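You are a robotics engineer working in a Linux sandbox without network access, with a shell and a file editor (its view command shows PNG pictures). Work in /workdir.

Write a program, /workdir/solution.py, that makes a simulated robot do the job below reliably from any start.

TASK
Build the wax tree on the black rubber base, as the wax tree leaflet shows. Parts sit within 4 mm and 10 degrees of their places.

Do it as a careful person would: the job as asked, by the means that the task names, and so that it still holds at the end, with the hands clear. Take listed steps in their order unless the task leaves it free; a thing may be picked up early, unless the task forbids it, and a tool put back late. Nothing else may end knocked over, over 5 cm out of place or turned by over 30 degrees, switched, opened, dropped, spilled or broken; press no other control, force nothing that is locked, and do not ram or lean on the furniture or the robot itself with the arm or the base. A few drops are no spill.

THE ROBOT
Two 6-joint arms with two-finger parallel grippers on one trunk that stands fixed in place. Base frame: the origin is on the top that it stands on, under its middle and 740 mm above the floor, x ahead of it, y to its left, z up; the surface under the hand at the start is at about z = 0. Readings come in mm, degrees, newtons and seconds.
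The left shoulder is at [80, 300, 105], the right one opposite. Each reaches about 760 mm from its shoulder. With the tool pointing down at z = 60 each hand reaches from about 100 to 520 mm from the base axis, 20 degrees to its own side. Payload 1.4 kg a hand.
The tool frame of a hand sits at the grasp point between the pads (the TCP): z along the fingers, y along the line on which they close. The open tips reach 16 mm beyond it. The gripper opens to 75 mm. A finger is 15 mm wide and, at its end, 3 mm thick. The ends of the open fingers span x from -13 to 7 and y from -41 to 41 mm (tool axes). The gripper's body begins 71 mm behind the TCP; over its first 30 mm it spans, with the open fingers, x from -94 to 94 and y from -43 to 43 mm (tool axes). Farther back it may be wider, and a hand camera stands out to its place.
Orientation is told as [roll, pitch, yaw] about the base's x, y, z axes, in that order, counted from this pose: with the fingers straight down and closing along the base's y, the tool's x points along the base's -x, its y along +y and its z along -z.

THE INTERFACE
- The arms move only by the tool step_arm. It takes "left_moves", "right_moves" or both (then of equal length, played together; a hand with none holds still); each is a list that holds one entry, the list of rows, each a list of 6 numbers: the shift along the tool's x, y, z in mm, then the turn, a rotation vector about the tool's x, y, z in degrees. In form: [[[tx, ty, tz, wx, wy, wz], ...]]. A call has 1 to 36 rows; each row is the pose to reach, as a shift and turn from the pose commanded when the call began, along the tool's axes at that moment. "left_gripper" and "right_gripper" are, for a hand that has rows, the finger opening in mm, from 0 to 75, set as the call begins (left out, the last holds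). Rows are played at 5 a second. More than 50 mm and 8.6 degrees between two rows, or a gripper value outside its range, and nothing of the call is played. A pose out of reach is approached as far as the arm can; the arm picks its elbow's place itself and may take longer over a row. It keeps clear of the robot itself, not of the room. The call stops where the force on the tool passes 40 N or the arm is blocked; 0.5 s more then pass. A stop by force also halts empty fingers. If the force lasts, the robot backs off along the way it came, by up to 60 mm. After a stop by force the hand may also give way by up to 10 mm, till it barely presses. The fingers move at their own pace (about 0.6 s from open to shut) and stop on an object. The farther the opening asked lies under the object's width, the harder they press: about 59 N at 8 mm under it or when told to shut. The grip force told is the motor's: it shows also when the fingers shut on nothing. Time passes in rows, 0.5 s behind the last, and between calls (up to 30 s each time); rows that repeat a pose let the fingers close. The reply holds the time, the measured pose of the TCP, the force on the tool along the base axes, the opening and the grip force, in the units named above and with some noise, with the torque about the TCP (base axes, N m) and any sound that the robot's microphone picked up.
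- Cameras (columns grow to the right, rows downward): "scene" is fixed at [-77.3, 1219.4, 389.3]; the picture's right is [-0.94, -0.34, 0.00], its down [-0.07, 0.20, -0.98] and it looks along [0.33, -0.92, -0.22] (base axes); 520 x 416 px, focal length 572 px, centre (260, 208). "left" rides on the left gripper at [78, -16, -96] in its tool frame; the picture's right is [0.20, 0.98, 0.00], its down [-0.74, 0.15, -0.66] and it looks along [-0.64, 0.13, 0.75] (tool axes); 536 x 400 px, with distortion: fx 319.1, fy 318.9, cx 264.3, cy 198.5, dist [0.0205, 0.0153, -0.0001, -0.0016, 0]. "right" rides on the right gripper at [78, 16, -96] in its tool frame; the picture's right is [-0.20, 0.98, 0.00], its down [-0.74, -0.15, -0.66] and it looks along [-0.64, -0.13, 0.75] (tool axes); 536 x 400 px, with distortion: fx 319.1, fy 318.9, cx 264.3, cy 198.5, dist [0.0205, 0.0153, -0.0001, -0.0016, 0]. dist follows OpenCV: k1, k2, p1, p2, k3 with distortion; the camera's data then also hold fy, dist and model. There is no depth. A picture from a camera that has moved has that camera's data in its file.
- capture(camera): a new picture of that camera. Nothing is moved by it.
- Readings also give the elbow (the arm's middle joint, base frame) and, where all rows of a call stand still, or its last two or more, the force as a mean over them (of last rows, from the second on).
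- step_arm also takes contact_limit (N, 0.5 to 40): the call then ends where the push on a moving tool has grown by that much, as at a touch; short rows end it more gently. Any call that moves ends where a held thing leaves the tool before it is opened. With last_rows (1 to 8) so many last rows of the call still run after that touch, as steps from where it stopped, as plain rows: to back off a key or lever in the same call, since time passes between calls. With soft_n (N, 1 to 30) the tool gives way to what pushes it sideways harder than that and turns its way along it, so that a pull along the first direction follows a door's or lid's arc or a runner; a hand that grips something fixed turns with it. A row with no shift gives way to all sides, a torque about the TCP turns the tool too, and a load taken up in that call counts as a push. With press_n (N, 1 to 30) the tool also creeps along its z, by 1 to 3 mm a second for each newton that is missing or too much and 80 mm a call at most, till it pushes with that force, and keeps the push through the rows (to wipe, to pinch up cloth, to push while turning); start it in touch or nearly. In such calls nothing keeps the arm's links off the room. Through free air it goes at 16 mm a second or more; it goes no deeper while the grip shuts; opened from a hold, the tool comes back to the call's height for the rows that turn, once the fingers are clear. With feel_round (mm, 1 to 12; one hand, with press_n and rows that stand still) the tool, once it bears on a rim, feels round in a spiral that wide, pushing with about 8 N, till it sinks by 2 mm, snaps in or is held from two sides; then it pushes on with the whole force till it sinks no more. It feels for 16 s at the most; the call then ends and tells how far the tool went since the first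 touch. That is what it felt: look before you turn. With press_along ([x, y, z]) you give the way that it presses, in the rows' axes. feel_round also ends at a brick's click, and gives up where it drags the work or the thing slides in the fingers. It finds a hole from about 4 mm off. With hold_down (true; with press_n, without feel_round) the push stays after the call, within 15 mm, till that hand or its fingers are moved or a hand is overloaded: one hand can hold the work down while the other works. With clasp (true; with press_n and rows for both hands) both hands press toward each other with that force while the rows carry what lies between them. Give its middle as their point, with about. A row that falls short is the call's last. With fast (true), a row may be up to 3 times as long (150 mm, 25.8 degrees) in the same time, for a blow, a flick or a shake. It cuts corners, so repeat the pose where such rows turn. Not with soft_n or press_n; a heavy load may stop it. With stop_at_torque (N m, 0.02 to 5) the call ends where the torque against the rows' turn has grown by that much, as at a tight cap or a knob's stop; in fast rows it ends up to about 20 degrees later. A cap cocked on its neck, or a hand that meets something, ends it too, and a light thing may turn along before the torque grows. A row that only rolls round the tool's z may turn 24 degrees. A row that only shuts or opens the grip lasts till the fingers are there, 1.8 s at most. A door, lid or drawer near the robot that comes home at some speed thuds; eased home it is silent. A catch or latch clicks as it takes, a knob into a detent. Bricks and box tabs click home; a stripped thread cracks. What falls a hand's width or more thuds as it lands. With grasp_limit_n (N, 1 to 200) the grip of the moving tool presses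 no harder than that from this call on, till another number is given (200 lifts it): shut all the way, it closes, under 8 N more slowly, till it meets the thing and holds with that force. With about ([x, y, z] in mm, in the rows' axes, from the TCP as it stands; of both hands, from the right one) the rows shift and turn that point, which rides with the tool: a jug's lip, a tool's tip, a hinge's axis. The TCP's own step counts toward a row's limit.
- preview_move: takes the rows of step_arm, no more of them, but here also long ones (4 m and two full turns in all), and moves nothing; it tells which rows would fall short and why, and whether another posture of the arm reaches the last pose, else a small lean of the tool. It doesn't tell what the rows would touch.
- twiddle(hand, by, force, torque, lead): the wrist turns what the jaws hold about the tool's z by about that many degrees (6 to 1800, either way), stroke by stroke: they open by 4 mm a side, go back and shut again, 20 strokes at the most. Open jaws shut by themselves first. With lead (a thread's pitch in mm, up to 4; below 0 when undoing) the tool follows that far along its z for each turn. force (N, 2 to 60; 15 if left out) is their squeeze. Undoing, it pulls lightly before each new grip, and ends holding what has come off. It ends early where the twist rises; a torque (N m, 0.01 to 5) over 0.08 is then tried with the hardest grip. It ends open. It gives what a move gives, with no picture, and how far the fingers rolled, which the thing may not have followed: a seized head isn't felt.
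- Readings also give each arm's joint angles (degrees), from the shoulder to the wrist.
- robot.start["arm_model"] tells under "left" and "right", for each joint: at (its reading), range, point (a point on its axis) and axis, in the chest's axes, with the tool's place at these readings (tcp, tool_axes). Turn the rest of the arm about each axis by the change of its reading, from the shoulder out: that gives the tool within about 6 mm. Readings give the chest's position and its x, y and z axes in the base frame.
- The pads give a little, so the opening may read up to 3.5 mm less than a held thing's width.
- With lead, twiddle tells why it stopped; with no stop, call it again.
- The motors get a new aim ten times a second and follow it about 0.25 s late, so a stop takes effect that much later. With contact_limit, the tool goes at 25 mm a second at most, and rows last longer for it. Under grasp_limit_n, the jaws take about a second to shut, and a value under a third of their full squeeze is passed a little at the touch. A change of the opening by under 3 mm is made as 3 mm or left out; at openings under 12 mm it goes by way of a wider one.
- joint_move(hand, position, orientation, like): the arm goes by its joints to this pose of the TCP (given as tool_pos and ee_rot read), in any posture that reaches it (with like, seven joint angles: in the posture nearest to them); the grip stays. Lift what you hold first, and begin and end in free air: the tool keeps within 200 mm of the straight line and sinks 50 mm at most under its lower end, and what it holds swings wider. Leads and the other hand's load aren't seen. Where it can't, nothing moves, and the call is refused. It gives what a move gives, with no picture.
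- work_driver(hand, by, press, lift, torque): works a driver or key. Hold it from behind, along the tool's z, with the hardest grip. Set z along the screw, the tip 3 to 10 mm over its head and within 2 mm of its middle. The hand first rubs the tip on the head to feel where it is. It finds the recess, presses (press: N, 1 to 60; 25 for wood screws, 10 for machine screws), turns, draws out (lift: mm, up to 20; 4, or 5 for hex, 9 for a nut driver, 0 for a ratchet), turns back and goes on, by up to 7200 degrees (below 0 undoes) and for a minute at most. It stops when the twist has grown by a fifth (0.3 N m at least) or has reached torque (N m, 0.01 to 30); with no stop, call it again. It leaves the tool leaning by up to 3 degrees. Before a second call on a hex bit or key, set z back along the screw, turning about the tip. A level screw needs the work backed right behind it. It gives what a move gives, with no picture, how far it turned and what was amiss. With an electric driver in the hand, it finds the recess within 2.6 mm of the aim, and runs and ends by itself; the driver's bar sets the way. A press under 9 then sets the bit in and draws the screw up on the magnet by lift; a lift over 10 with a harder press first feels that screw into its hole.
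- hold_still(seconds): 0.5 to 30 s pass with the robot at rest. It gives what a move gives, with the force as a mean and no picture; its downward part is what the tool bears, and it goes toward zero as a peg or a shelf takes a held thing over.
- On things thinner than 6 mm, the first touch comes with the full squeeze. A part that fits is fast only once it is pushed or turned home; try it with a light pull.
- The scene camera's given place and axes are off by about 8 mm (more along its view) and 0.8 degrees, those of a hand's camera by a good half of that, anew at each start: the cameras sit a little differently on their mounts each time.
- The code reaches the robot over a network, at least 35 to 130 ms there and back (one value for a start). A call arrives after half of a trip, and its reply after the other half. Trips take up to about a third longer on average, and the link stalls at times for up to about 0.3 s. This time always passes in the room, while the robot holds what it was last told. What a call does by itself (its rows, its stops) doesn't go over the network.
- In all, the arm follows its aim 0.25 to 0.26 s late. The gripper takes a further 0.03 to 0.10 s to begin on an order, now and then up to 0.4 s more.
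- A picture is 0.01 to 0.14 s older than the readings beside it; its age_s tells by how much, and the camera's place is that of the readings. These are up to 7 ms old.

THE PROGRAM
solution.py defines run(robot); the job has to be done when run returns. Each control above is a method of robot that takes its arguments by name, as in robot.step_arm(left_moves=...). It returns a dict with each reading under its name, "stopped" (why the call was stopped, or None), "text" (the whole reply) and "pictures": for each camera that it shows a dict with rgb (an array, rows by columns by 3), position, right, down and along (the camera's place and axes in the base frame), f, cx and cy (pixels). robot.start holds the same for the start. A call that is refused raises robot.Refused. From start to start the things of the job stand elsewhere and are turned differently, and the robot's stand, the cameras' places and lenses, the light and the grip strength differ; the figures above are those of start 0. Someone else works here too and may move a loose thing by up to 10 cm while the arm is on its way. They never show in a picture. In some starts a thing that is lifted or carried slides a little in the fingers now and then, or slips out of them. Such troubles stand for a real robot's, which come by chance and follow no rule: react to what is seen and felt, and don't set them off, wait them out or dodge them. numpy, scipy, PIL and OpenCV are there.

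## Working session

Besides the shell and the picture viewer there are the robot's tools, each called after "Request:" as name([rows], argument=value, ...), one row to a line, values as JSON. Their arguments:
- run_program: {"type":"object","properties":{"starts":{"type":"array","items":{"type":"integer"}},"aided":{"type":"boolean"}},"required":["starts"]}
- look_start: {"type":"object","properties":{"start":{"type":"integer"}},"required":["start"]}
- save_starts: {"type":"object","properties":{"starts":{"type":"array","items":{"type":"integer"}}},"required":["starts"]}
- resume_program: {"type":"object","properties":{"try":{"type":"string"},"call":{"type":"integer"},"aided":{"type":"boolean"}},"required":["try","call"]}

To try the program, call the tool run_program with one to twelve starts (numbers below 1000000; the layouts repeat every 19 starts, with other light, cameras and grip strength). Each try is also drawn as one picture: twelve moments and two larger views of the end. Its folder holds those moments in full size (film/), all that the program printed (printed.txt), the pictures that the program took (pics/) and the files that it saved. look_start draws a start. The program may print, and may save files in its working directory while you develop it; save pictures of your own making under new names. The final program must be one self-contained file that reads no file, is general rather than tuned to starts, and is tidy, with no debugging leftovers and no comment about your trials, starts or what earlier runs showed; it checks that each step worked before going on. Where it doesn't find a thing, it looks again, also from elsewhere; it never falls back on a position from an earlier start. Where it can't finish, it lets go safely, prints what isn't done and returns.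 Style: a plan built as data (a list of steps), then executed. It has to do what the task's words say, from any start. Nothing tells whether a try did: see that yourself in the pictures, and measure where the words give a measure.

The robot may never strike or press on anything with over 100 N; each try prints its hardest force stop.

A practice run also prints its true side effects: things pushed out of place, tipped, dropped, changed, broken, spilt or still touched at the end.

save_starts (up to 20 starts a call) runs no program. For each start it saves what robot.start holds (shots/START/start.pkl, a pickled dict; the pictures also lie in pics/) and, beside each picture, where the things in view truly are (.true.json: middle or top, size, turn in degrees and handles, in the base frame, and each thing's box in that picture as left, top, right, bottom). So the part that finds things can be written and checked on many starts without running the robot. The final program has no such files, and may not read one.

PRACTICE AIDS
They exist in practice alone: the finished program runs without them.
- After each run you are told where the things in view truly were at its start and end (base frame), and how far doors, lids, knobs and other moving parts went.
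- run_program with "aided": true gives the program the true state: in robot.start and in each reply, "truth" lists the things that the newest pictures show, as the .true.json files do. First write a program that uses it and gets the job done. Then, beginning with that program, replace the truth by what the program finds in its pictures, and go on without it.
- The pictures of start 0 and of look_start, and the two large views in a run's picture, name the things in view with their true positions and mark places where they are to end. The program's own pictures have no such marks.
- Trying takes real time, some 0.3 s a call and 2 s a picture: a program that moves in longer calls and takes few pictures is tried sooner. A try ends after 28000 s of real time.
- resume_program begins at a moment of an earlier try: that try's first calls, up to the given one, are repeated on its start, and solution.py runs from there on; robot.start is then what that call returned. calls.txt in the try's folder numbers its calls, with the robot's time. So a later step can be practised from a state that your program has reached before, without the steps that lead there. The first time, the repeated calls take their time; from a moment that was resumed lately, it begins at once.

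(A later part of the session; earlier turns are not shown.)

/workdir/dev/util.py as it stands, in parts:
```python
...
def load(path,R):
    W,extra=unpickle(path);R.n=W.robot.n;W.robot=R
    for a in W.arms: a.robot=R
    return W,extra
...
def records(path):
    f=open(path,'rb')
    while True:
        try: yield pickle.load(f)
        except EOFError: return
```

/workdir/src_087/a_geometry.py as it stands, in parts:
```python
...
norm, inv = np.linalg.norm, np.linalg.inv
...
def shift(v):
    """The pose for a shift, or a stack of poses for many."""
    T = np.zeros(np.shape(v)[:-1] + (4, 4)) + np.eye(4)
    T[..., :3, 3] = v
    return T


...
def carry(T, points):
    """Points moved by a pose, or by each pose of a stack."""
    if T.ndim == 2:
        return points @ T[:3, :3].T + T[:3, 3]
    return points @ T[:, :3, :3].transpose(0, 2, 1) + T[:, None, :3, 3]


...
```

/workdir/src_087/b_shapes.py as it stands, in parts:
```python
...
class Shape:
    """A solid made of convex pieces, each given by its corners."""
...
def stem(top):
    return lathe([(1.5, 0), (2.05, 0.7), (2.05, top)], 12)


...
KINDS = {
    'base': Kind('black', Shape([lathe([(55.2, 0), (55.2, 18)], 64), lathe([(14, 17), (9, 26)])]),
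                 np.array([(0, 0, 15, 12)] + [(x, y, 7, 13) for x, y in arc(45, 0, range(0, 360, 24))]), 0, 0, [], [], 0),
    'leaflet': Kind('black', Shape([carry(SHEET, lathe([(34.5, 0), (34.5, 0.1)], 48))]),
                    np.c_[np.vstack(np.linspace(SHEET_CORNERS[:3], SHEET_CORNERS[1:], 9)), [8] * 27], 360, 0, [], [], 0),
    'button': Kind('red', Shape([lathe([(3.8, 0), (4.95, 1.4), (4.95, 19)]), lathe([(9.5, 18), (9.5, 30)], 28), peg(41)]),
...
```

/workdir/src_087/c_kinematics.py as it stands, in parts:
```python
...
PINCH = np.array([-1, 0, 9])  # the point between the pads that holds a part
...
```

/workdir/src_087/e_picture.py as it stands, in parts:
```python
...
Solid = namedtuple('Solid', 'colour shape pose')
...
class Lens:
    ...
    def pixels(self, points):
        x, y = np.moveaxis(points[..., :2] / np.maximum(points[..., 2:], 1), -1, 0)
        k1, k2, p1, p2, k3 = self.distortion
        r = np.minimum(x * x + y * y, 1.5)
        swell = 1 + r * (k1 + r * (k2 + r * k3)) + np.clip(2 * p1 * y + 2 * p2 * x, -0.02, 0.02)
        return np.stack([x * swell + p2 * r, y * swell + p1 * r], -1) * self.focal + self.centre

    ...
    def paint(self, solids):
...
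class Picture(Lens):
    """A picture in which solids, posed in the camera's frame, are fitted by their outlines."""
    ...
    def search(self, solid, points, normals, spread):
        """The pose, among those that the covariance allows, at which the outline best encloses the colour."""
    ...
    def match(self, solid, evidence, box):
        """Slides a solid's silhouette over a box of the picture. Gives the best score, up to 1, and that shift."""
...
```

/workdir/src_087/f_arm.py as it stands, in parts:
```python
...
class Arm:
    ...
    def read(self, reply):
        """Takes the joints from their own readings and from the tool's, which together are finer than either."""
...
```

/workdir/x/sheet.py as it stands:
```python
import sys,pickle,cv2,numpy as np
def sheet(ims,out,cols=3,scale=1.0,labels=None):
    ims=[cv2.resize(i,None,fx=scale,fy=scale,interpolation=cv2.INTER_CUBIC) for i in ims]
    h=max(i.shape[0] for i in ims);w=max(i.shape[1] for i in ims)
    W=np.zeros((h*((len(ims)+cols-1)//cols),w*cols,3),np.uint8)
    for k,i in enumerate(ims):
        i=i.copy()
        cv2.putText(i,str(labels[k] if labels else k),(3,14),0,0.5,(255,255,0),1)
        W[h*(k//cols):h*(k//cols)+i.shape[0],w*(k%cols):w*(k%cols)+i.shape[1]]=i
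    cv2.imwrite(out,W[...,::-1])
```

```bash
cd /workdir && ls runs/083_start158 | head -30 | tr '\n' ' '; ls runs/083_start158/pics | grep png | wc -l;  ls runs/083_start158/ | grep -c jpg; grep -n -A40 "PICK.*ring" runs/083_start158/printed.txt | head -50 | cut -c1-170; grep -h "moved.*board" runs/*/printed.txt | wc -l; grep -c "moved.*board" runs/*/printed.txt | grep -v ":0"; sed -n 145,175p src/b_shapes.py
```

```text
calls.txt ck_1015.pkl ck_1059.pkl ck_1104.pkl ck_1145.pkl ck_1185.pkl ck_1224.pkl ck_1253.pkl ck_1289.pkl ck_1333.pkl ck_1359.pkl ck_1381.pkl ck_1433.pkl ck_146.pkl ck_187.pkl ck_234.pkl ck_258.pkl ck_281.pkl ck_321.pkl ck_357.pkl ck_398.pkl ck_443.pkl ck_470.pkl ck_50.pkl ck_517.pkl ck_576.pkl ck_623.pkl ck_676.pkl ck_716.pkl ck_757.pkl 714
692
209:PICK 146 left ring(336.7,56.0,4.8 y99 l0.4 e4 m0) width 6 tilt 25
210-      glide right [ 42. -28. 110.  84.   0.  -0.] err [ 0.01  0.26 -0.11 -0.29  0.33 -0.29] [ 154. -215.  186.] F [0.5 0.2 0. ]
211-      glide right [  0. -35. 105.  84.   0.   0.] err [ 0.12 -0.16  0.2   0.26  0.03 -0.47] [ 174. -300.  221.] F [-0.1 -0.9 -0.6]
212-      glide right [ -0. -28. 110.  84.   0.   0.] err [ 0.29 -0.1  -0.04 -0.08 -0.5  -0.11] [ 179. -302.  189.] F [-0.7  0.8  0.2]
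213-      glide left [-23.  -1.  98.  56. -13.  33.] err [-0.01 -0.41  0.17 -0.75  0.16 -0.05] [357. 155. 165.] F [-0.4  0.3  0.1]
214-      glide left [-36.  11.  97.  51. -19.  44.] err [ 0.03  0.05 -0.41  0.    0.01 -0.1 ] [337.  59. 107.] F [ 0.6 -0.7  0.3]
215-152 t242.8 look l ri1.00/55/3 ri0.93/42/4 ri0.92/26/2
216-      glide left [-37.  12. 103.  43. -19.  44.] err [ 0.04 -0.25 -0.03 -0.13  0.09 -0.32] [337.  60.  74.] F [-1.3 -0.6  0.3]
217-154 t244.7 look l cr1.00/27/2 ri0.95/64/4 ri0.97/60/1 ri1.00/87/2
218-      glide left [-36.  13. 108.  37. -19.  44.] err [-0.11 -0.29  0.34 -0.33  0.11  0.09] [336.  61.  43.] F [ 0.5 -0.1 -0.3]
219-156 t246.6 look l cr1.00/88/3 cr0.77/65/2 ri0.95/78/4 ri0.88/75/5 ri0.96/70/3
220-      error [ 0.76 -0.21 -1.71 -0.13 -0.02  0.05]
221-      nudge [0.   0.42 0.   0.   0.   0.7 ] got [-0.    0.7  -0.01 -0.   -0.01  0.98]
222-158 t248.3 look l cr1.00/89/1 cr0.95/78/4 ri0.93/72/3 ri0.84/64/5 ri0.99/75/3
223-      grip (0,) 7.6 43.0
224-160 t250.5 look l cr0.99/97/2 cr0.95/75/4 ri*0.91/35/2 ri0.89/65/5 ri0.97/76/4
225-      glide left [-37.  11.  99.  49. -19.  45.] err [ 0.14  0.4  -0.07  0.14 -0.08  0.1 ] [337.  62.  92.] F [ 0.9 -0.4  0.5]
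226-162 t253.0 look l ri*1.00/50/2 ri0.91/56/3 ri1.00/76/1
227-in hand [-1.37 -0.07 -1.27 -0.37 -0.3   1.21]
228-      glide left [-18. -10. 108.  73.  18. -63.] err [ 0.11  0.07  0.02 -0.04 -0.26  0.21] [286. 241. 142.] F [1.  0.3 0.3]
229-      glide left [-18.  -5. 108.  70.  23. -78.] err [ 0.17 -0.19  0.16 -0.12 -0.2   0.34] [315. 242. 129.] F [-0.2  1.1  0.7]
230-166 t261.8 look l wh0.98/140/1 ba1.00/47/1 ri*0.98/49/5 dr1.00/25/1 dr0.88/26/1 dr1.00/26/6 dr0.96/25/3 st0.93/41/3
231-      in seat [ 0.28 -0.64 53.35  0.13  0.1   0.15] sd [0.5  0.2  0.39] on [345.28 233.22  37.95  -0.1    0.15  -9.69]
232-      glide right [  0. -35. 105.  84.   0.  -0.] err [-0.13  0.02  0.22  0.18  0.06 -0.11] [ 173. -300.  220.] F [ 0.6 -1.2 -0.7]
233-      glide right [ 42. -28. 110.  83.  -0.   1.] err [-0.17  0.14 -0.24  0.   -0.42  0.67] [ 154. -218.  184.] F [0.5 0.7 1.1]
234-      glide right [ 38.  42.  47.  56.  46. -46.] err [ 0.08 -0.09 -0.43  0.23 -0.2   0.03] [416.  92. 154.] F [0.3 0.3 0.6]
235-170 t272.4 look l wh0.97/140/1 ba1.00/45/0 ri*1.00/50/3 dr1.00/25/1 dr0.92/26/1 dr1.00/26/3 dr0.96/25/3 st0.93/41/2
236-      in seat [ 0.19 -0.64 53.29  0.12  0.29  0.33] sd [0.47 0.17 0.36] on [345.29 233.36  37.99  -0.09   0.14  -9.68]
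237-171 t272.4 look r 0.94/108/55 0.94/108/39 wh0.94/108/30 ri*0.91/27/2 dr1.00/18/33 0.89/19/32 dr0.89/19/1
238-      in seat [ 0.58 -0.61 53.54  0.13  0.45  0.2 ] sd [0.34 0.17 0.26] on [345.29 233.47  37.98  -0.2    0.19  -9.5 ]
239-      glide left [-17.  -6. 117.  60.  22. -77.] err [ 0.12  0.44  0.03  0.21 -0.24  0.29] [315. 243.  88.] F [ 0.8 -0.7 -0.4]
240-173 t274.5 look l wh0.96/245/1 ba1.00/72/2 ri*0.89/60/2 bu0.94/18/1 dr1.00/29/3 dr0.97/29/3 dr1.00/28/2 dr1.00/28/2
241-      in seat [ 1.44 -0.18 12.73  0.87  0.03 -0.38] sd [0.35 0.1  0.29] on [345.2  233.54  38.01  -0.19   0.19  -9.51]
242-174 t274.5 look r wh0.97/111/6 ri*0.88/29/2 dr1.00/18/35 dr0.89/19/0
243-      in seat [ 1.98 -0.11 13.16  0.85  0.1  -0.46] sd [0.27 0.1  0.23] on [345.24 233.69  38.01  -0.24   0.2   -9.36]
244-      error [ 8.01  5.29 -0.77 -0.07 -0.28  0.32]
245-      nudge [ 0.    0.36 -0.    0.    0.6  -1.68] got [-0.08  0.48  0.05  0.    0.52 -1.68]
246-176 t276.4 look l wh0.96/247/2 ba1.00/73/1 ri*0.90/56/1 dr1.00/26/1 dr1.00/30/4 dr1.00/28/1 wh1.00/20/1 dr1.00/27/1
247-      in seat [ 0.24  0.56 11.06  0.88  0.62  1.06] sd [0.31 0.09 0.26] on [345.25 233.68  38.04  -0.21   0.19  -9.38]
248-177 t276.4 look r wh0.95/117/4 ri*0.94/32/4 dr1.00/18/36 dr0.89/19/0
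249-      in seat [ 0.04  0.52 10.88  0.86  0.65  0.98] sd [0.24 0.09 0.2 ] on [345.25 233.72  38.04  -0.24   0.2   -9.3 ]
--
270:PICK 187 left ring(200.4,35.1,5.0 y99 l0.1 e3 m0) width 6 tilt 25
271-      glide right [ 49. -28. 110.  84.   0.   0.] err [-0.27  0.27  0.11 -0.22  0.07 -0.5 ] [ 142. -207.  185.] F [-1.2 -0.4 -0.4]
272-      glide right [ -0. -35. 105.  85.   0.  -1.] err [ 0.12 -0.    0.22  0.25  0.62 -0.51] [ 170. -298.  219.] F [-0.7 -0.6  0.8]
273-      glide right [ -0. -28. 110.  84.   0.   0.] err [ 0.29  0.15 -0.18  0.11 -0.03 -0.1 ] [ 178. -300.  189.] F [ 0.6 -0.8  0.4]
274-      glide left [-17.  -7. 102.  69.  18. -63.] err [ 0.03 -0.09  0.09 -0.23  0.1  -0.42] [324. 230. 160.] F [-0.7  0.8 -1.7]
275-      glide left [-59.  -7. 116.  45. -11.  22.] err [-0.14  0.38  0.07 -0.54  0.23 -0.02] [199.  38. 104.] F [ 1.4 -0.8 -0.2]
276-193 t302.5 look l ri0.98/55/5 ri0.96/50/1 ri0.95/58/4 ri1.00/75/3
277-      glide left [-59.  -6. 122.  37. -11.  23.] err [-0.29  0.12 -0.23  0.21  0.39 -0.04] [199.  39.  73.] F [ 1.  -0.2  0.4]
7
runs/029_start33/printed.txt:1
runs/029_start39/printed.txt:1
runs/041_start64/printed.txt:1
runs/051_start104/printed.txt:1
runs/059_start117/printed.txt:2
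runs/083_start165/printed.txt:1


def pattern(colour, pieces, balls, face_height, widest_height, width):
    grips = [Grip(face_height, 6, (0, 180), 0), Grip(widest_height, width, (90, 270), 25)]
    return Kind(colour, Shape(pieces), mirrored(balls + [(0, 3, 3), (0, 10, 4)]), 180, 5, [ON_FACE, ON_EDGE], grips, 9)


KINDS = {
    'base': Kind('black', Shape([lathe([(55.2, 0), (55.2, 18)], 64), lathe([(14, 17), (9, 26)])]),
                 np.array([(0, 0, 15, 12)] + [(x, y, 7, 13) for x, y in arc(45, 0, range(0, 360, 24))]), 0, 0, [], [], 0),
    'leaflet': Kind('black', Shape([carry(SHEET, lathe([(34.5, 0), (34.5, 0.1)], 48))]),
                    np.c_[np.vstack(np.linspace(SHEET_CORNERS[:3], SHEET_CORNERS[1:], 9)), [8] * 27], 360, 0, [], [], 0),
    'button': Kind('red', Shape([lathe([(3.8, 0), (4.95, 1.4), (4.95, 19)]), lathe([(9.5, 18), (9.5, 30)], 28), peg(41)]),
                   mirrored([(0, 6, 6.5), (0, 24, 11), (0, 36, 6)]), 0, 0, [(90, 0)],
                   [Grip(25, 19, ALL_ROUND, 0), Grip(32, 19, ALL_ROUND, 8)], 18),
    'wheel': Kind('red', Shape(wheel_pieces()),
                  np.array([(0, 0, z, 10.5) for z in (9, 19, 29, 40)] + [(0, 0, 52, 6)]
                           + [(*carry(T, CUP_CIRCLE * Y + 6 * Z), 7.5) for T in SPOKES]), 72, 0, [(120, 0)],
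                  [Grip(34, 19, ALL_ROUND, 0), Grip(44, 19, ALL_ROUND, 5)], 11),
    'star': Kind('pink', Shape(star_pieces()), mirrored([(0, 8, 11), (6, 22, 7), (9, 33, 7), (0, 41, 6)]), 180, 0,
                 [(90, 0), (97, 35), (97, -35)],
                 [Grip(29, 7, (0, 180), 0), Grip(9, 19, (-22, 22, 158, 202), 8), Grip(33, 30, (90, 270), 20)], 11),
    'ring': pattern('blue', ring_pieces(), [(5.5, 21, 6), (5.5, 32, 6)], 28, 25.8, 22),
    'crescent': pattern('green', crescent_pieces(), [(8, 26, 5), (4, 19, 5)], 21.5, 26, 23),
    'drop': pattern('yellow', drop_pieces(), [(4, 23, 5.5), (0, 32, 5.5)], 25, 24.5, 17),
}
BOARD = Shape([grid((-15, 15), (-15, 15), (0, 15.5))])  # the bit of its board round a pattern's stem
```

```bash
cd /workdir && cat dev/t_stem.py; for r in 032_start50 076_start160 076_start161 082_start142 082_start179 082_start180; do echo == $r; grep -B12 "sticks in its hole" runs/$r/printed.txt | grep -E "look|sticks|grip" | cut -c1-150; done; cat dev/sh.py; cat dev/vis.py | head -30
```

```text
from util import *
import glob,json
from PIL import Image
TIP=Shape([stem(5)])
out=[]
for run in sorted(glob.glob('/workdir/runs/0[23]*/pics')):
    run=run[:-5]
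    if '028' in run or '027' in run: continue
    lines=open(run+'/printed.txt').read().splitlines()
    ns=[int(a.split()[0]) for a,b in zip(lines,lines[1:]) if b.startswith('in hand') and a.split()[0].isdigit()]
    recs={r['n']:r for r in records(run+'/looks.pkl')}
    files=sorted(glob.glob(run+'/pics/*.png'),key=lambda f:int(f.split('/')[-1].split('_')[0]))
    order=sorted(recs)
    files=files[-len(order):]
    for n in ns:
        r=recs[n];f=files[order.index(n)]
        assert r['side'] in f,(run,n,f)
        tool=r['tools'][r['side']=='right'][0]
        name,pose,_,_=min(r['things'],key=lambda t:norm(carry(t[1],25*Z)-carry(tool,PINCH)))
        if not KINDS[name].foot: continue
        d=json.load(open(f[:-4]+'.json'));d['rgb']=np.array(Image.open(f).convert('RGB'))
        p=Picture(d);c=KINDS[name].colour
        m=p.paint([Solid(c,TIP,pose)])
        out.append((cv2.mean(p.likeness[c],m)[0],run[-11:],n,name,int(m.sum())))
for o in sorted(out)[:25]: print(o)
print(len(out),np.percentile([o[0] for o in out],[10,50,90]))
== 032_start50
686 t923.0 look r cr0.94/68/1 cr0.88/60/1 ba1.00/55/1 cr0.98/66/2 cr1.00/61/2
688 t924.9 look r cr0.96/73/3 cr0.94/68/4 ba1.00/61/1 cr1.00/66/3 cr1.00/63/1
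      grip (0,) 5.7 30.8
690 t927.8 look r cr0.93/70/2 cr*0.95/23/2 ba1.00/69/1 cr1.00/66/2 cr1.00/64/1
692 t930.5 look r wh0.85/74/2 ba0.73/88/1 crMISS crMISS crMISS ri0.96/80/9 ri0.95/41/4 ri0.97/37/2
      grip (np.float64(9.0),) 9.4 0.0
      grip (np.float64(17.7),) 17.4 0.2
Trying again: the crescent sticks in its hole.
== 076_start160
1107 t1366.8 look l dr1.00/42/2 st1.00/34/2
1109 t1367.9 look l dr0.93/42/0 st0.97/39/1
      grip (0,) 5.2 29.9
1111 t1370.3 look l st0.97/40/0
1113 t1372.7 look l st0.92/64/1
      grip (np.float64(8.5),) 8.5 0.0
      grip (np.float64(17.2),) 17.6 0.1
Trying again: the drop sticks in its hole.
== 076_start161
1093 t1571.1 look l ba1.00/50/8 dr0.75/40/14
1095 t1572.8 look l ba1.00/50/7 dr0.97/40/13
      grip (0,) 5.0 32.8
1097 t1575.3 look l ba1.00/49/6
1099 t1577.8 look l ba1.00/60/1
      grip (np.float64(8.3),) 8.2 0.1
      grip (np.float64(17.0),) 17.3 0.0
Trying again: the drop sticks in its hole.
== 082_start142
1160 t1659.8 look l dr0.96/46/6
1162 t1660.9 look l dr0.96/45/6
      grip (0,) 5.4 33.1
1164 t1663.4 look l 
1166 t1666.0 look l ba1.00/53/0
      grip (np.float64(8.7),) 8.5 0.0
      grip (np.float64(17.4),) 17.3 0.0
Trying again: the drop sticks in its hole.
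== 082_start179
983 t1269.0 look l dr0.70/44/7 st0.97/37/2
985 t1270.7 look l dr0.87/45/3 st1.00/35/2
      grip (0,) 5.2 30.5
987 t1273.2 look l st0.97/34/1
989 t1275.6 look l st0.94/62/1
      grip (np.float64(8.5),) 8.5 0.1
      grip (np.float64(17.2),) 17.6 0.0
Trying again: the drop sticks in its hole.
== 082_start180
1214 t1593.3 look l dr0.98/44/3
1216 t1594.3 look l dr0.93/44/2
      grip (0,) 5.2 33.4
1218 t1596.8 look l 
1220 t1599.3 look l ba1.00/48/0
      grip (np.float64(8.5),) 8.6 0.0
      grip (np.float64(17.2),) 17.4 0.1
Trying again: the drop sticks in its hole.
import sys,glob,cv2
sys.path.insert(0,'/workdir/x')
from sheet import sheet
# usage: sh.py run:start cols scale n1 n2 ... (or a-b)
r,s=(sys.argv[1].split(':')+['*'])[:2]
run=glob.glob(f'/workdir/runs/{int(r):03d}_start{s}')[0]
allf={int(f.split('/o_')[1][:4]):f for f in glob.glob(run+'/o_*')}
ns=[]
for a in sys.argv[4:]:
    lo,hi=(a.split('-')*2)[:2];ns+=[n for n in sorted(allf) if int(lo)<=n<=int(hi)]
sheet([cv2.imread(allf[n])[...,::-1] for n in ns],'/workdir/v/a.png',int(sys.argv[2]),float(sys.argv[3]),[str(n) for n in ns])
from data import *
from collections import Counter
C=Counter()
for d in sorted(glob.glob('/workdir/runs/019_*')+glob.glob('/workdir/runs/020_*')):
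    L={l['n']:l for l in records(d+'/looks.pkl')};k=None
    for line in open(d+'/printed.txt'):
        if line.startswith('PICK'): k=0;name=line.split()[3].split('(')[0];side=line.split()[2]
        elif line.startswith(('      grip','Trying')): k=None
        elif k is not None and re.match(r'\d+ t',line):
            l=L[int(line.split()[0])];T=l['tools'][side=='right'][0];up=inv(l['cam'])[:3,2]
            p=carry(T,PINCH)-up*(25+[65,32,3][min(k,2)])
            c=[t for t in l['things'] if t[0]==name]
            if c:
                t=min(c,key=lambda t:norm(t[1][:3,3]-p));C[min(k,2),t[2],name]+=1
                if k>0 and not t[2]: print(d[-12:],l['n'],k,name,t[2])
            k+=1
for k in sorted(C,key=str): print(k,C[k])
```

```bash
cd /workdir/dev && cat > t_stem2.py <<'E'
from util import *
import glob,json,os
from PIL import Image
out=[]
runs=[r[:-10] for r in sorted(glob.glob('/workdir/runs/*/looks.pkl')) if os.path.isdir(r[:-10]+'/pics')]
print(len(runs))
for run in runs[int(sys.argv[1])::2]:
    lines=open(run+'/printed.txt').read().splitlines()
    try: recs={r['n']:r for r in records(run+'/looks.pkl')}
    except Exception as e: continue
    files={}
    for f in glob.glob(run+'/pics/*.png'):
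        a,b=f.split('/')[-1][:-4].split('_');files[int(a),b]=f
    order=sorted(k for k in files if k[1]!='scene' and k[0]>0)
    caps=[int(l.split()[0]) for l in open(run+'/calls.txt') if l.split()[-1]=='capture']
    if len(caps)!=len(order): print('skip',run,len(caps),len(order));continue
    byn={n:files[k] for n,k in zip(caps,order)}
    looks=[];up=False
    for l in lines:
        if l.startswith('PICK'):
            name=l.split()[3].split('(')[0];up=float(re.search(r' l([0-9.]+) e',l).group(1))<25 and KINDS[name].foot;looks=[];tilt=l.split()[-1];z=float(l.split()[3].split(',')[2])
        elif re.match(r'\d+ t',l): looks.append(int(l.split()[0]))
        elif up and (l.startswith('in hand') or 'sticks' in l) and len(looks)>1:
            up=False
            for tag,n in (('in',looks[-2]),('stuck' if 'sticks' in l else 'free',looks[-1])):
                if n not in byn or n not in recs: continue
                r=recs[n];f=byn[n]
                if r['side'] not in f: continue
                tool=r['tools'][r['side']=='right'][0]
                nm,pose,_,_=min(r['things'],key=lambda t:norm(carry(t[1],25*Z)-carry(tool,PINCH)))
                if nm!=name: continue
                d=json.load(open(f[:-4]+'.json'));d['rgb']=np.array(Image.open(f).convert('RGB'))
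                p=Picture(d);c=KINDS[name].colour
                vals=[]
                for top in 5,3,2,1:
                    m=p.paint([Solid(c,Shape([stem(top)]),pose)])
                    vals+=[cv2.mean(p.likeness[c],m)[0],cv2.mean(p.wood,m)[0]]
                u=p.pixels(pose[:3,3]).astype(int)
                crop=cv2.getRectSubPix(d['rgb'],(60,60),(float(u[0]),float(u[1])))
                out.append(dict(tag=tag,run=run[-12:],n=n,name=name,tilt=tilt,z=z,vals=vals,crop=crop,f=f,pose=pose))
pickle.dump(out,open(f'/tmp/stem{sys.argv[1]}.pkl','wb'))
E
export OMP_NUM_THREADS=1; (timeout 280 python t_stem2.py 0 | tail -3 & timeout 280 python t_stem2.py 1 | tail -3; wait)
python - <<'E'
import pickle,numpy as np
np.set_printoptions(precision=2,suppress=True,linewidth=200)
o=pickle.load(open('/tmp/stem0.pkl','rb'))+pickle.load(open('/tmp/stem1.pkl','rb'))
for name in 'ring','crescent','drop':
  for tag in 'in','free','stuck':
    v=np.array([e['vals'] for e in o if e['name']==name and e['tag']==tag and e['z']<15])
    if len(v):
      print(name,tag,len(v));print(np.percentile(v,[0,1,50,99,100],axis=0))
E
```

```text
skip /workdir/runs/080_start173 658 267
skip /workdir/runs/084_start160 165 4
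skip /workdir/runs/086_start160 200 39
skip /workdir/runs/079_start173 789 398
skip /workdir/runs/081_start173 626 163
skip /workdir/runs/085_start167 317 81
ring in 738
[[0.   0.   0.   0.   0.   0.   0.   0.  ]
 [0.   0.07 0.   0.09 0.   0.09 0.   0.1 ]
 [0.   1.   0.   1.   0.   1.   0.   1.  ]
 [0.6  1.   0.56 1.   0.53 1.   0.51 1.  ]
 [0.95 1.   0.93 1.   0.91 1.   0.95 1.  ]]
ring free 738
[[0.   0.   0.   0.   0.   0.   0.   0.  ]
 [0.62 0.   0.6  0.   0.59 0.   0.55 0.  ]
 [0.9  0.   0.89 0.   0.89 0.   0.88 0.  ]
 [0.98 0.03 0.98 0.04 0.98 0.04 0.98 0.05]
 [0.99 0.05 1.   0.07 1.   0.07 1.   0.07]]
crescent in 701
[[0.   0.   0.   0.   0.   0.   0.   0.  ]
 [0.   0.16 0.   0.18 0.   0.19 0.   0.2 ]
 [0.   1.   0.   1.   0.   1.   0.   1.  ]
 [0.66 1.   0.59 1.   0.56 1.   0.54 1.  ]
 [0.85 1.   0.83 1.   0.81 1.   0.79 1.  ]]
crescent free 706
[[0.02 0.   0.   0.   0.   0.   0.   0.  ]
 [0.65 0.   0.62 0.   0.53 0.   0.42 0.  ]
 [0.86 0.   0.84 0.   0.83 0.   0.81 0.  ]
 [1.   0.02 1.   0.02 1.   0.03 1.   0.03]
 [1.   0.88 1.   1.   1.   1.   1.   1.  ]]
drop in 688
[[0.   0.   0.   0.   0.   0.   0.   0.  ]
 [0.   0.   0.   0.   0.   0.   0.   0.  ]
 [0.   1.   0.   1.   0.   1.   0.   1.  ]
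 [0.88 1.   0.96 1.   0.98 1.   1.   1.  ]
 [1.   1.   1.   1.   1.   1.   1.   1.  ]]
drop free 694
[[0.49 0.   0.44 0.   0.42 0.   0.4  0.  ]
 [0.64 0.   0.62 0.   0.59 0.   0.56 0.  ]
 [0.88 0.   0.86 0.   0.86 0.   0.85 0.  ]
 [1.   0.18 1.   0.2  1.   0.22 1.   0.24]
 [1.   0.3  1.   0.36 1.   0.38 1.   0.41]]
drop stuck 5
[[0.07 0.   0.05 0.   0.03 0.   0.01 0.  ]
 [0.08 0.   0.05 0.   0.03 0.   0.01 0.  ]
 [0.09 0.   0.06 0.   0.05 0.   0.02 0.  ]
 [0.15 0.   0.11 0.   0.1  0.   0.09 0.  ]
 [0.15 0.   0.11 0.   0.1  0.   0.09 0.  ]]
```

```bash
cd /workdir/dev && cat > t_stem3.py <<'E'
from util import *
import json
from PIL import Image
o=pickle.load(open('/tmp/stem0.pkl','rb'))+pickle.load(open('/tmp/stem1.pkl','rb'))
sel=[e for e in o if e['tag']!='in' and (e['vals'][4]<0.5 or e['vals'][5]>0.3)]
ims=[]
for e in sel:
    print(e['tag'],e['run'],e['n'],e['name'],e['tilt'],e['z'],np.array(e['vals']))
    d=json.load(open(e['f'][:-4]+'.json'));d['rgb']=np.array(Image.open(e['f']).convert('RGB'));p=Picture(d)
    u=p.pixels(e['pose'][:3,3]);c=cv2.resize(cv2.getRectSubPix(d['rgb'],(134,100),(float(u[0]),float(u[1]))),(536,400),interpolation=cv2.INTER_CUBIC)
    cv2.circle(c,(268,200),18,(255,0,255),1);ims.append(c)
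sheet(ims,'/workdir/v/a.png',5,0.5,[f"{e['run'][-9:]} {e['tag']}" for e in sel])
E
OMP_NUM_THREADS=1 python t_stem3.py
```

```text
free /047_start96 450 crescent 35 5.0 [0.65 0.   0.55 0.   0.45 0.   0.27 0.  ]
free 059_start121 638 crescent 30 5.0 [0.59 0.   0.45 0.   0.32 0.   0.15 0.  ]
free 067_start130 907 crescent -5 4.7 [0.52 0.08 0.48 0.1  0.44 0.11 0.41 0.12]
stuck 076_start160 1113 drop -45 4.9 [0.09 0.   0.06 0.   0.05 0.   0.02 0.  ]
stuck 082_start142 1166 drop -45 5.0 [0.09 0.   0.05 0.   0.03 0.   0.02 0.  ]
free 082_start173 914 drop -15 5.0 [0.65 0.25 0.64 0.28 0.62 0.31 0.59 0.34]
stuck 082_start179 989 drop -45 4.9 [0.15 0.   0.11 0.   0.1  0.   0.09 0.  ]
free 083_start168 1225 drop -45 4.9 [0.5  0.   0.46 0.   0.45 0.   0.42 0.  ]
free /030_start50 440 ring 50 4.9 [0. 0. 0. 0. 0. 0. 0. 0.]
free /030_start50 480 ring 60 30.8 [0. 0. 0. 0. 0. 0. 0. 0.]
free /030_start50 692 crescent 15 5.1 [0.02 0.88 0.   1.   0.   1.   0.   1.  ]
free /041_start61 717 drop -10 5.0 [0.5  0.09 0.49 0.11 0.46 0.12 0.46 0.14]
free 051_start107 207 ring 10 5.0 [0.53 0.01 0.51 0.01 0.5  0.02 0.49 0.02]
free 070_start135 1041 drop -10 5.0 [0.64 0.3  0.59 0.36 0.57 0.38 0.55 0.41]
free 070_start135 1105 drop -15 5.0 [0.49 0.17 0.49 0.2  0.47 0.22 0.46 0.23]
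free 070_start141 1006 drop 20 132.5 [0.7  0.31 0.7  0.3  0.7  0.31 0.67 0.34]
stuck 076_start161 1099 drop -45 5.0 [0.15 0.   0.1  0.   0.08 0.   0.06 0.  ]
free 082_start178 685 crescent 45 4.9 [0.64 0.14 0.55 0.2  0.46 0.28 0.27 0.45]
stuck 082_start180 1220 drop -45 5.0 [0.07 0.   0.05 0.   0.03 0.   0.01 0.  ]
free 083_start161 1185 drop -40 5.0 [0.49 0.01 0.44 0.02 0.42 0.02 0.4  0.02]
free 083_start167 326 ring -40 5.0 [0.51 0.   0.48 0.   0.46 0.   0.44 0.  ]
```

View /workdir/v/a.png

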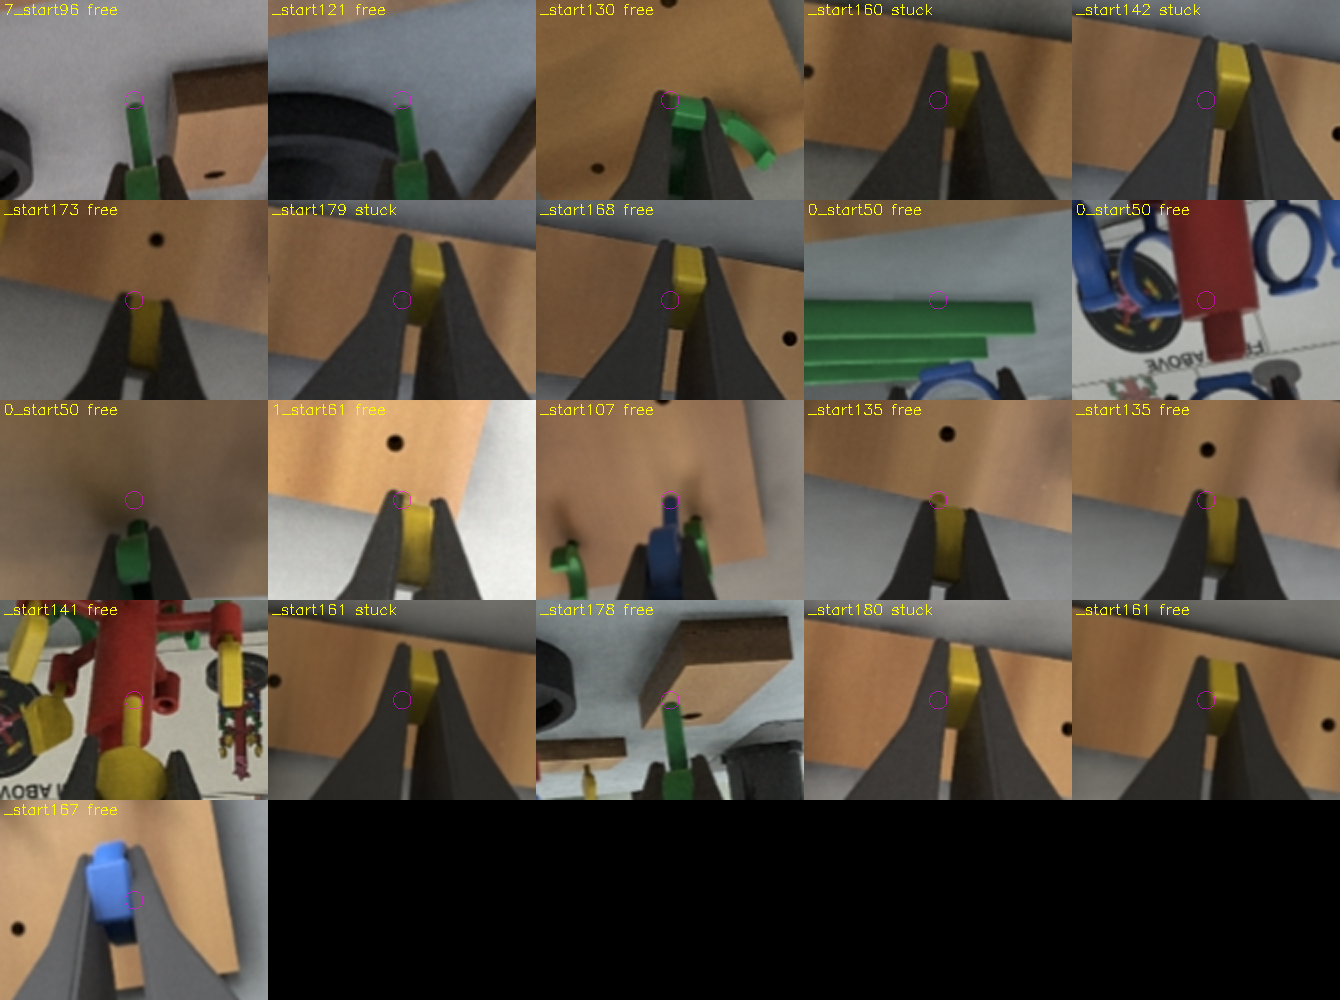

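```bash
cd /workdir/dev && grep -n "def fit" -A4 ../src/e_picture.py; grep -n "picture.fit(" ../src/*.py; cat > t_stem4.py <<'E'
from util import *
import json
from PIL import Image
o=pickle.load(open('/tmp/stem0.pkl','rb'))+pickle.load(open('/tmp/stem1.pkl','rb'))
free=[e for e in o if e['tag']!='in' and not (e['run'].endswith('030_start50') and e['n']==692)]
print(len(free),'free picks, most wood for stem 5,3,2,1:',np.max([e['vals'][1::2] for e in free],0))
ins=[e for e in o if e['tag']=='in' and e['z']<15]
print(len(ins),'buried: caught by old',np.mean([e['vals'][0]<=0.2 for e in ins]),'by new',np.mean([e['vals'][5]>0.5 for e in ins]))
def pic(n):
    f=f'/workdir/runs/087_start186/pics/{n}_right';d=json.load(open(f+'.json'));d['rgb']=np.array(Image.open(f+'.png').convert('RGB'));return Picture(d)
a,b=pic(262),pic(259);shape=KINDS['ring'].shape
poses=[e['pose'] for e in o if e['name']=='ring' and 'right' in e['f'] and e['tag']=='free']
def score(P):
    m=a.paint([Solid('blue',shape,P)])[110:215,235:275];l=a.masks['blue'][110:215,235:275].copy();l[:19]=0
    return (m*l).sum()/np.maximum(m,l).sum()
P=max((shift([x,y,0])@P for P in sorted(poses,key=score)[-15:] for x in np.arange(-1.5,1.6,.5) for y in np.arange(-1.5,1.6,.5)),key=score);print('iou',score(P))
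for dz in 0,.5,1,1.5,2,3,4:
    Q=P@shift(dz*Z)
    print(dz,[ (top,round(cv2.mean(b.likeness['blue'],m)[0],2),round(cv2.mean(b.wood,m)[0],2)) for top in (5,3,2) for m in [b.paint([Solid('blue',Shape([stem(top)]),Q)])]])
E
OMP_NUM_THREADS=1 python t_stem4.py
```

```text
150:    def fit(self, solid, spread, others, search=False):
151-        """Fits a solid whose pose is known up to a covariance. Gives None if too little of it is in view."""
152-        spread = spread + 1e-6 * np.eye(6)
153-        prior, pose = inv(spread), solid.pose
154-        points, normals = self.contour(solid, others)
../src/g_world.py:117:        fit = picture.fit(Solid('black', Shape(pieces), pose), rates @ self.belief.spread @ rates.T, [roots], True)
../src/g_world.py:215:        fit = picture.fit(solid, spread, others, search=scale * (np.diag(spread) @ [1, 1, 1, 0.3, 0.3, 0]) ** 0.5 > 3)
../src/g_world.py:223:            second = picture.fit(solid, wide, others, search=True)
../src/g_world.py:257:        fits = [picture.fit(solid._replace(pose=pose), spread + spin, others, search=True) for pose in poses if stride]
../src/g_world.py:325:        fit = picture.fit(Solid(kind.colour, kind.shape, seen), spread, others, search=True)
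2191 free picks, most wood for stem 5,3,2,1: [0.31 0.36 0.38 0.45]
2127 buried: caught by old 0.9501645510108133 by new 0.9590973201692524
iou 0.7081851
0 [(5, 0.02, 0.91), (3, 0.0, 1.0), (2, 0.0, 1.0)]
0.5 [(5, 0.06, 0.86), (3, 0.0, 1.0), (2, 0.0, 1.0)]
1 [(5, 0.1, 0.8), (3, 0.0, 0.96), (2, 0.0, 1.0)]
1.5 [(5, 0.15, 0.73), (3, 0.01, 0.93), (2, 0.0, 1.0)]
2 [(5, 0.18, 0.7), (3, 0.03, 0.88), (2, 0.0, 0.96)]
3 [(5, 0.27, 0.58), (3, 0.13, 0.74), (2, 0.04, 0.86)]
4 [(5, 0.35, 0.47), (3, 0.24, 0.6), (2, 0.16, 0.69)]
```

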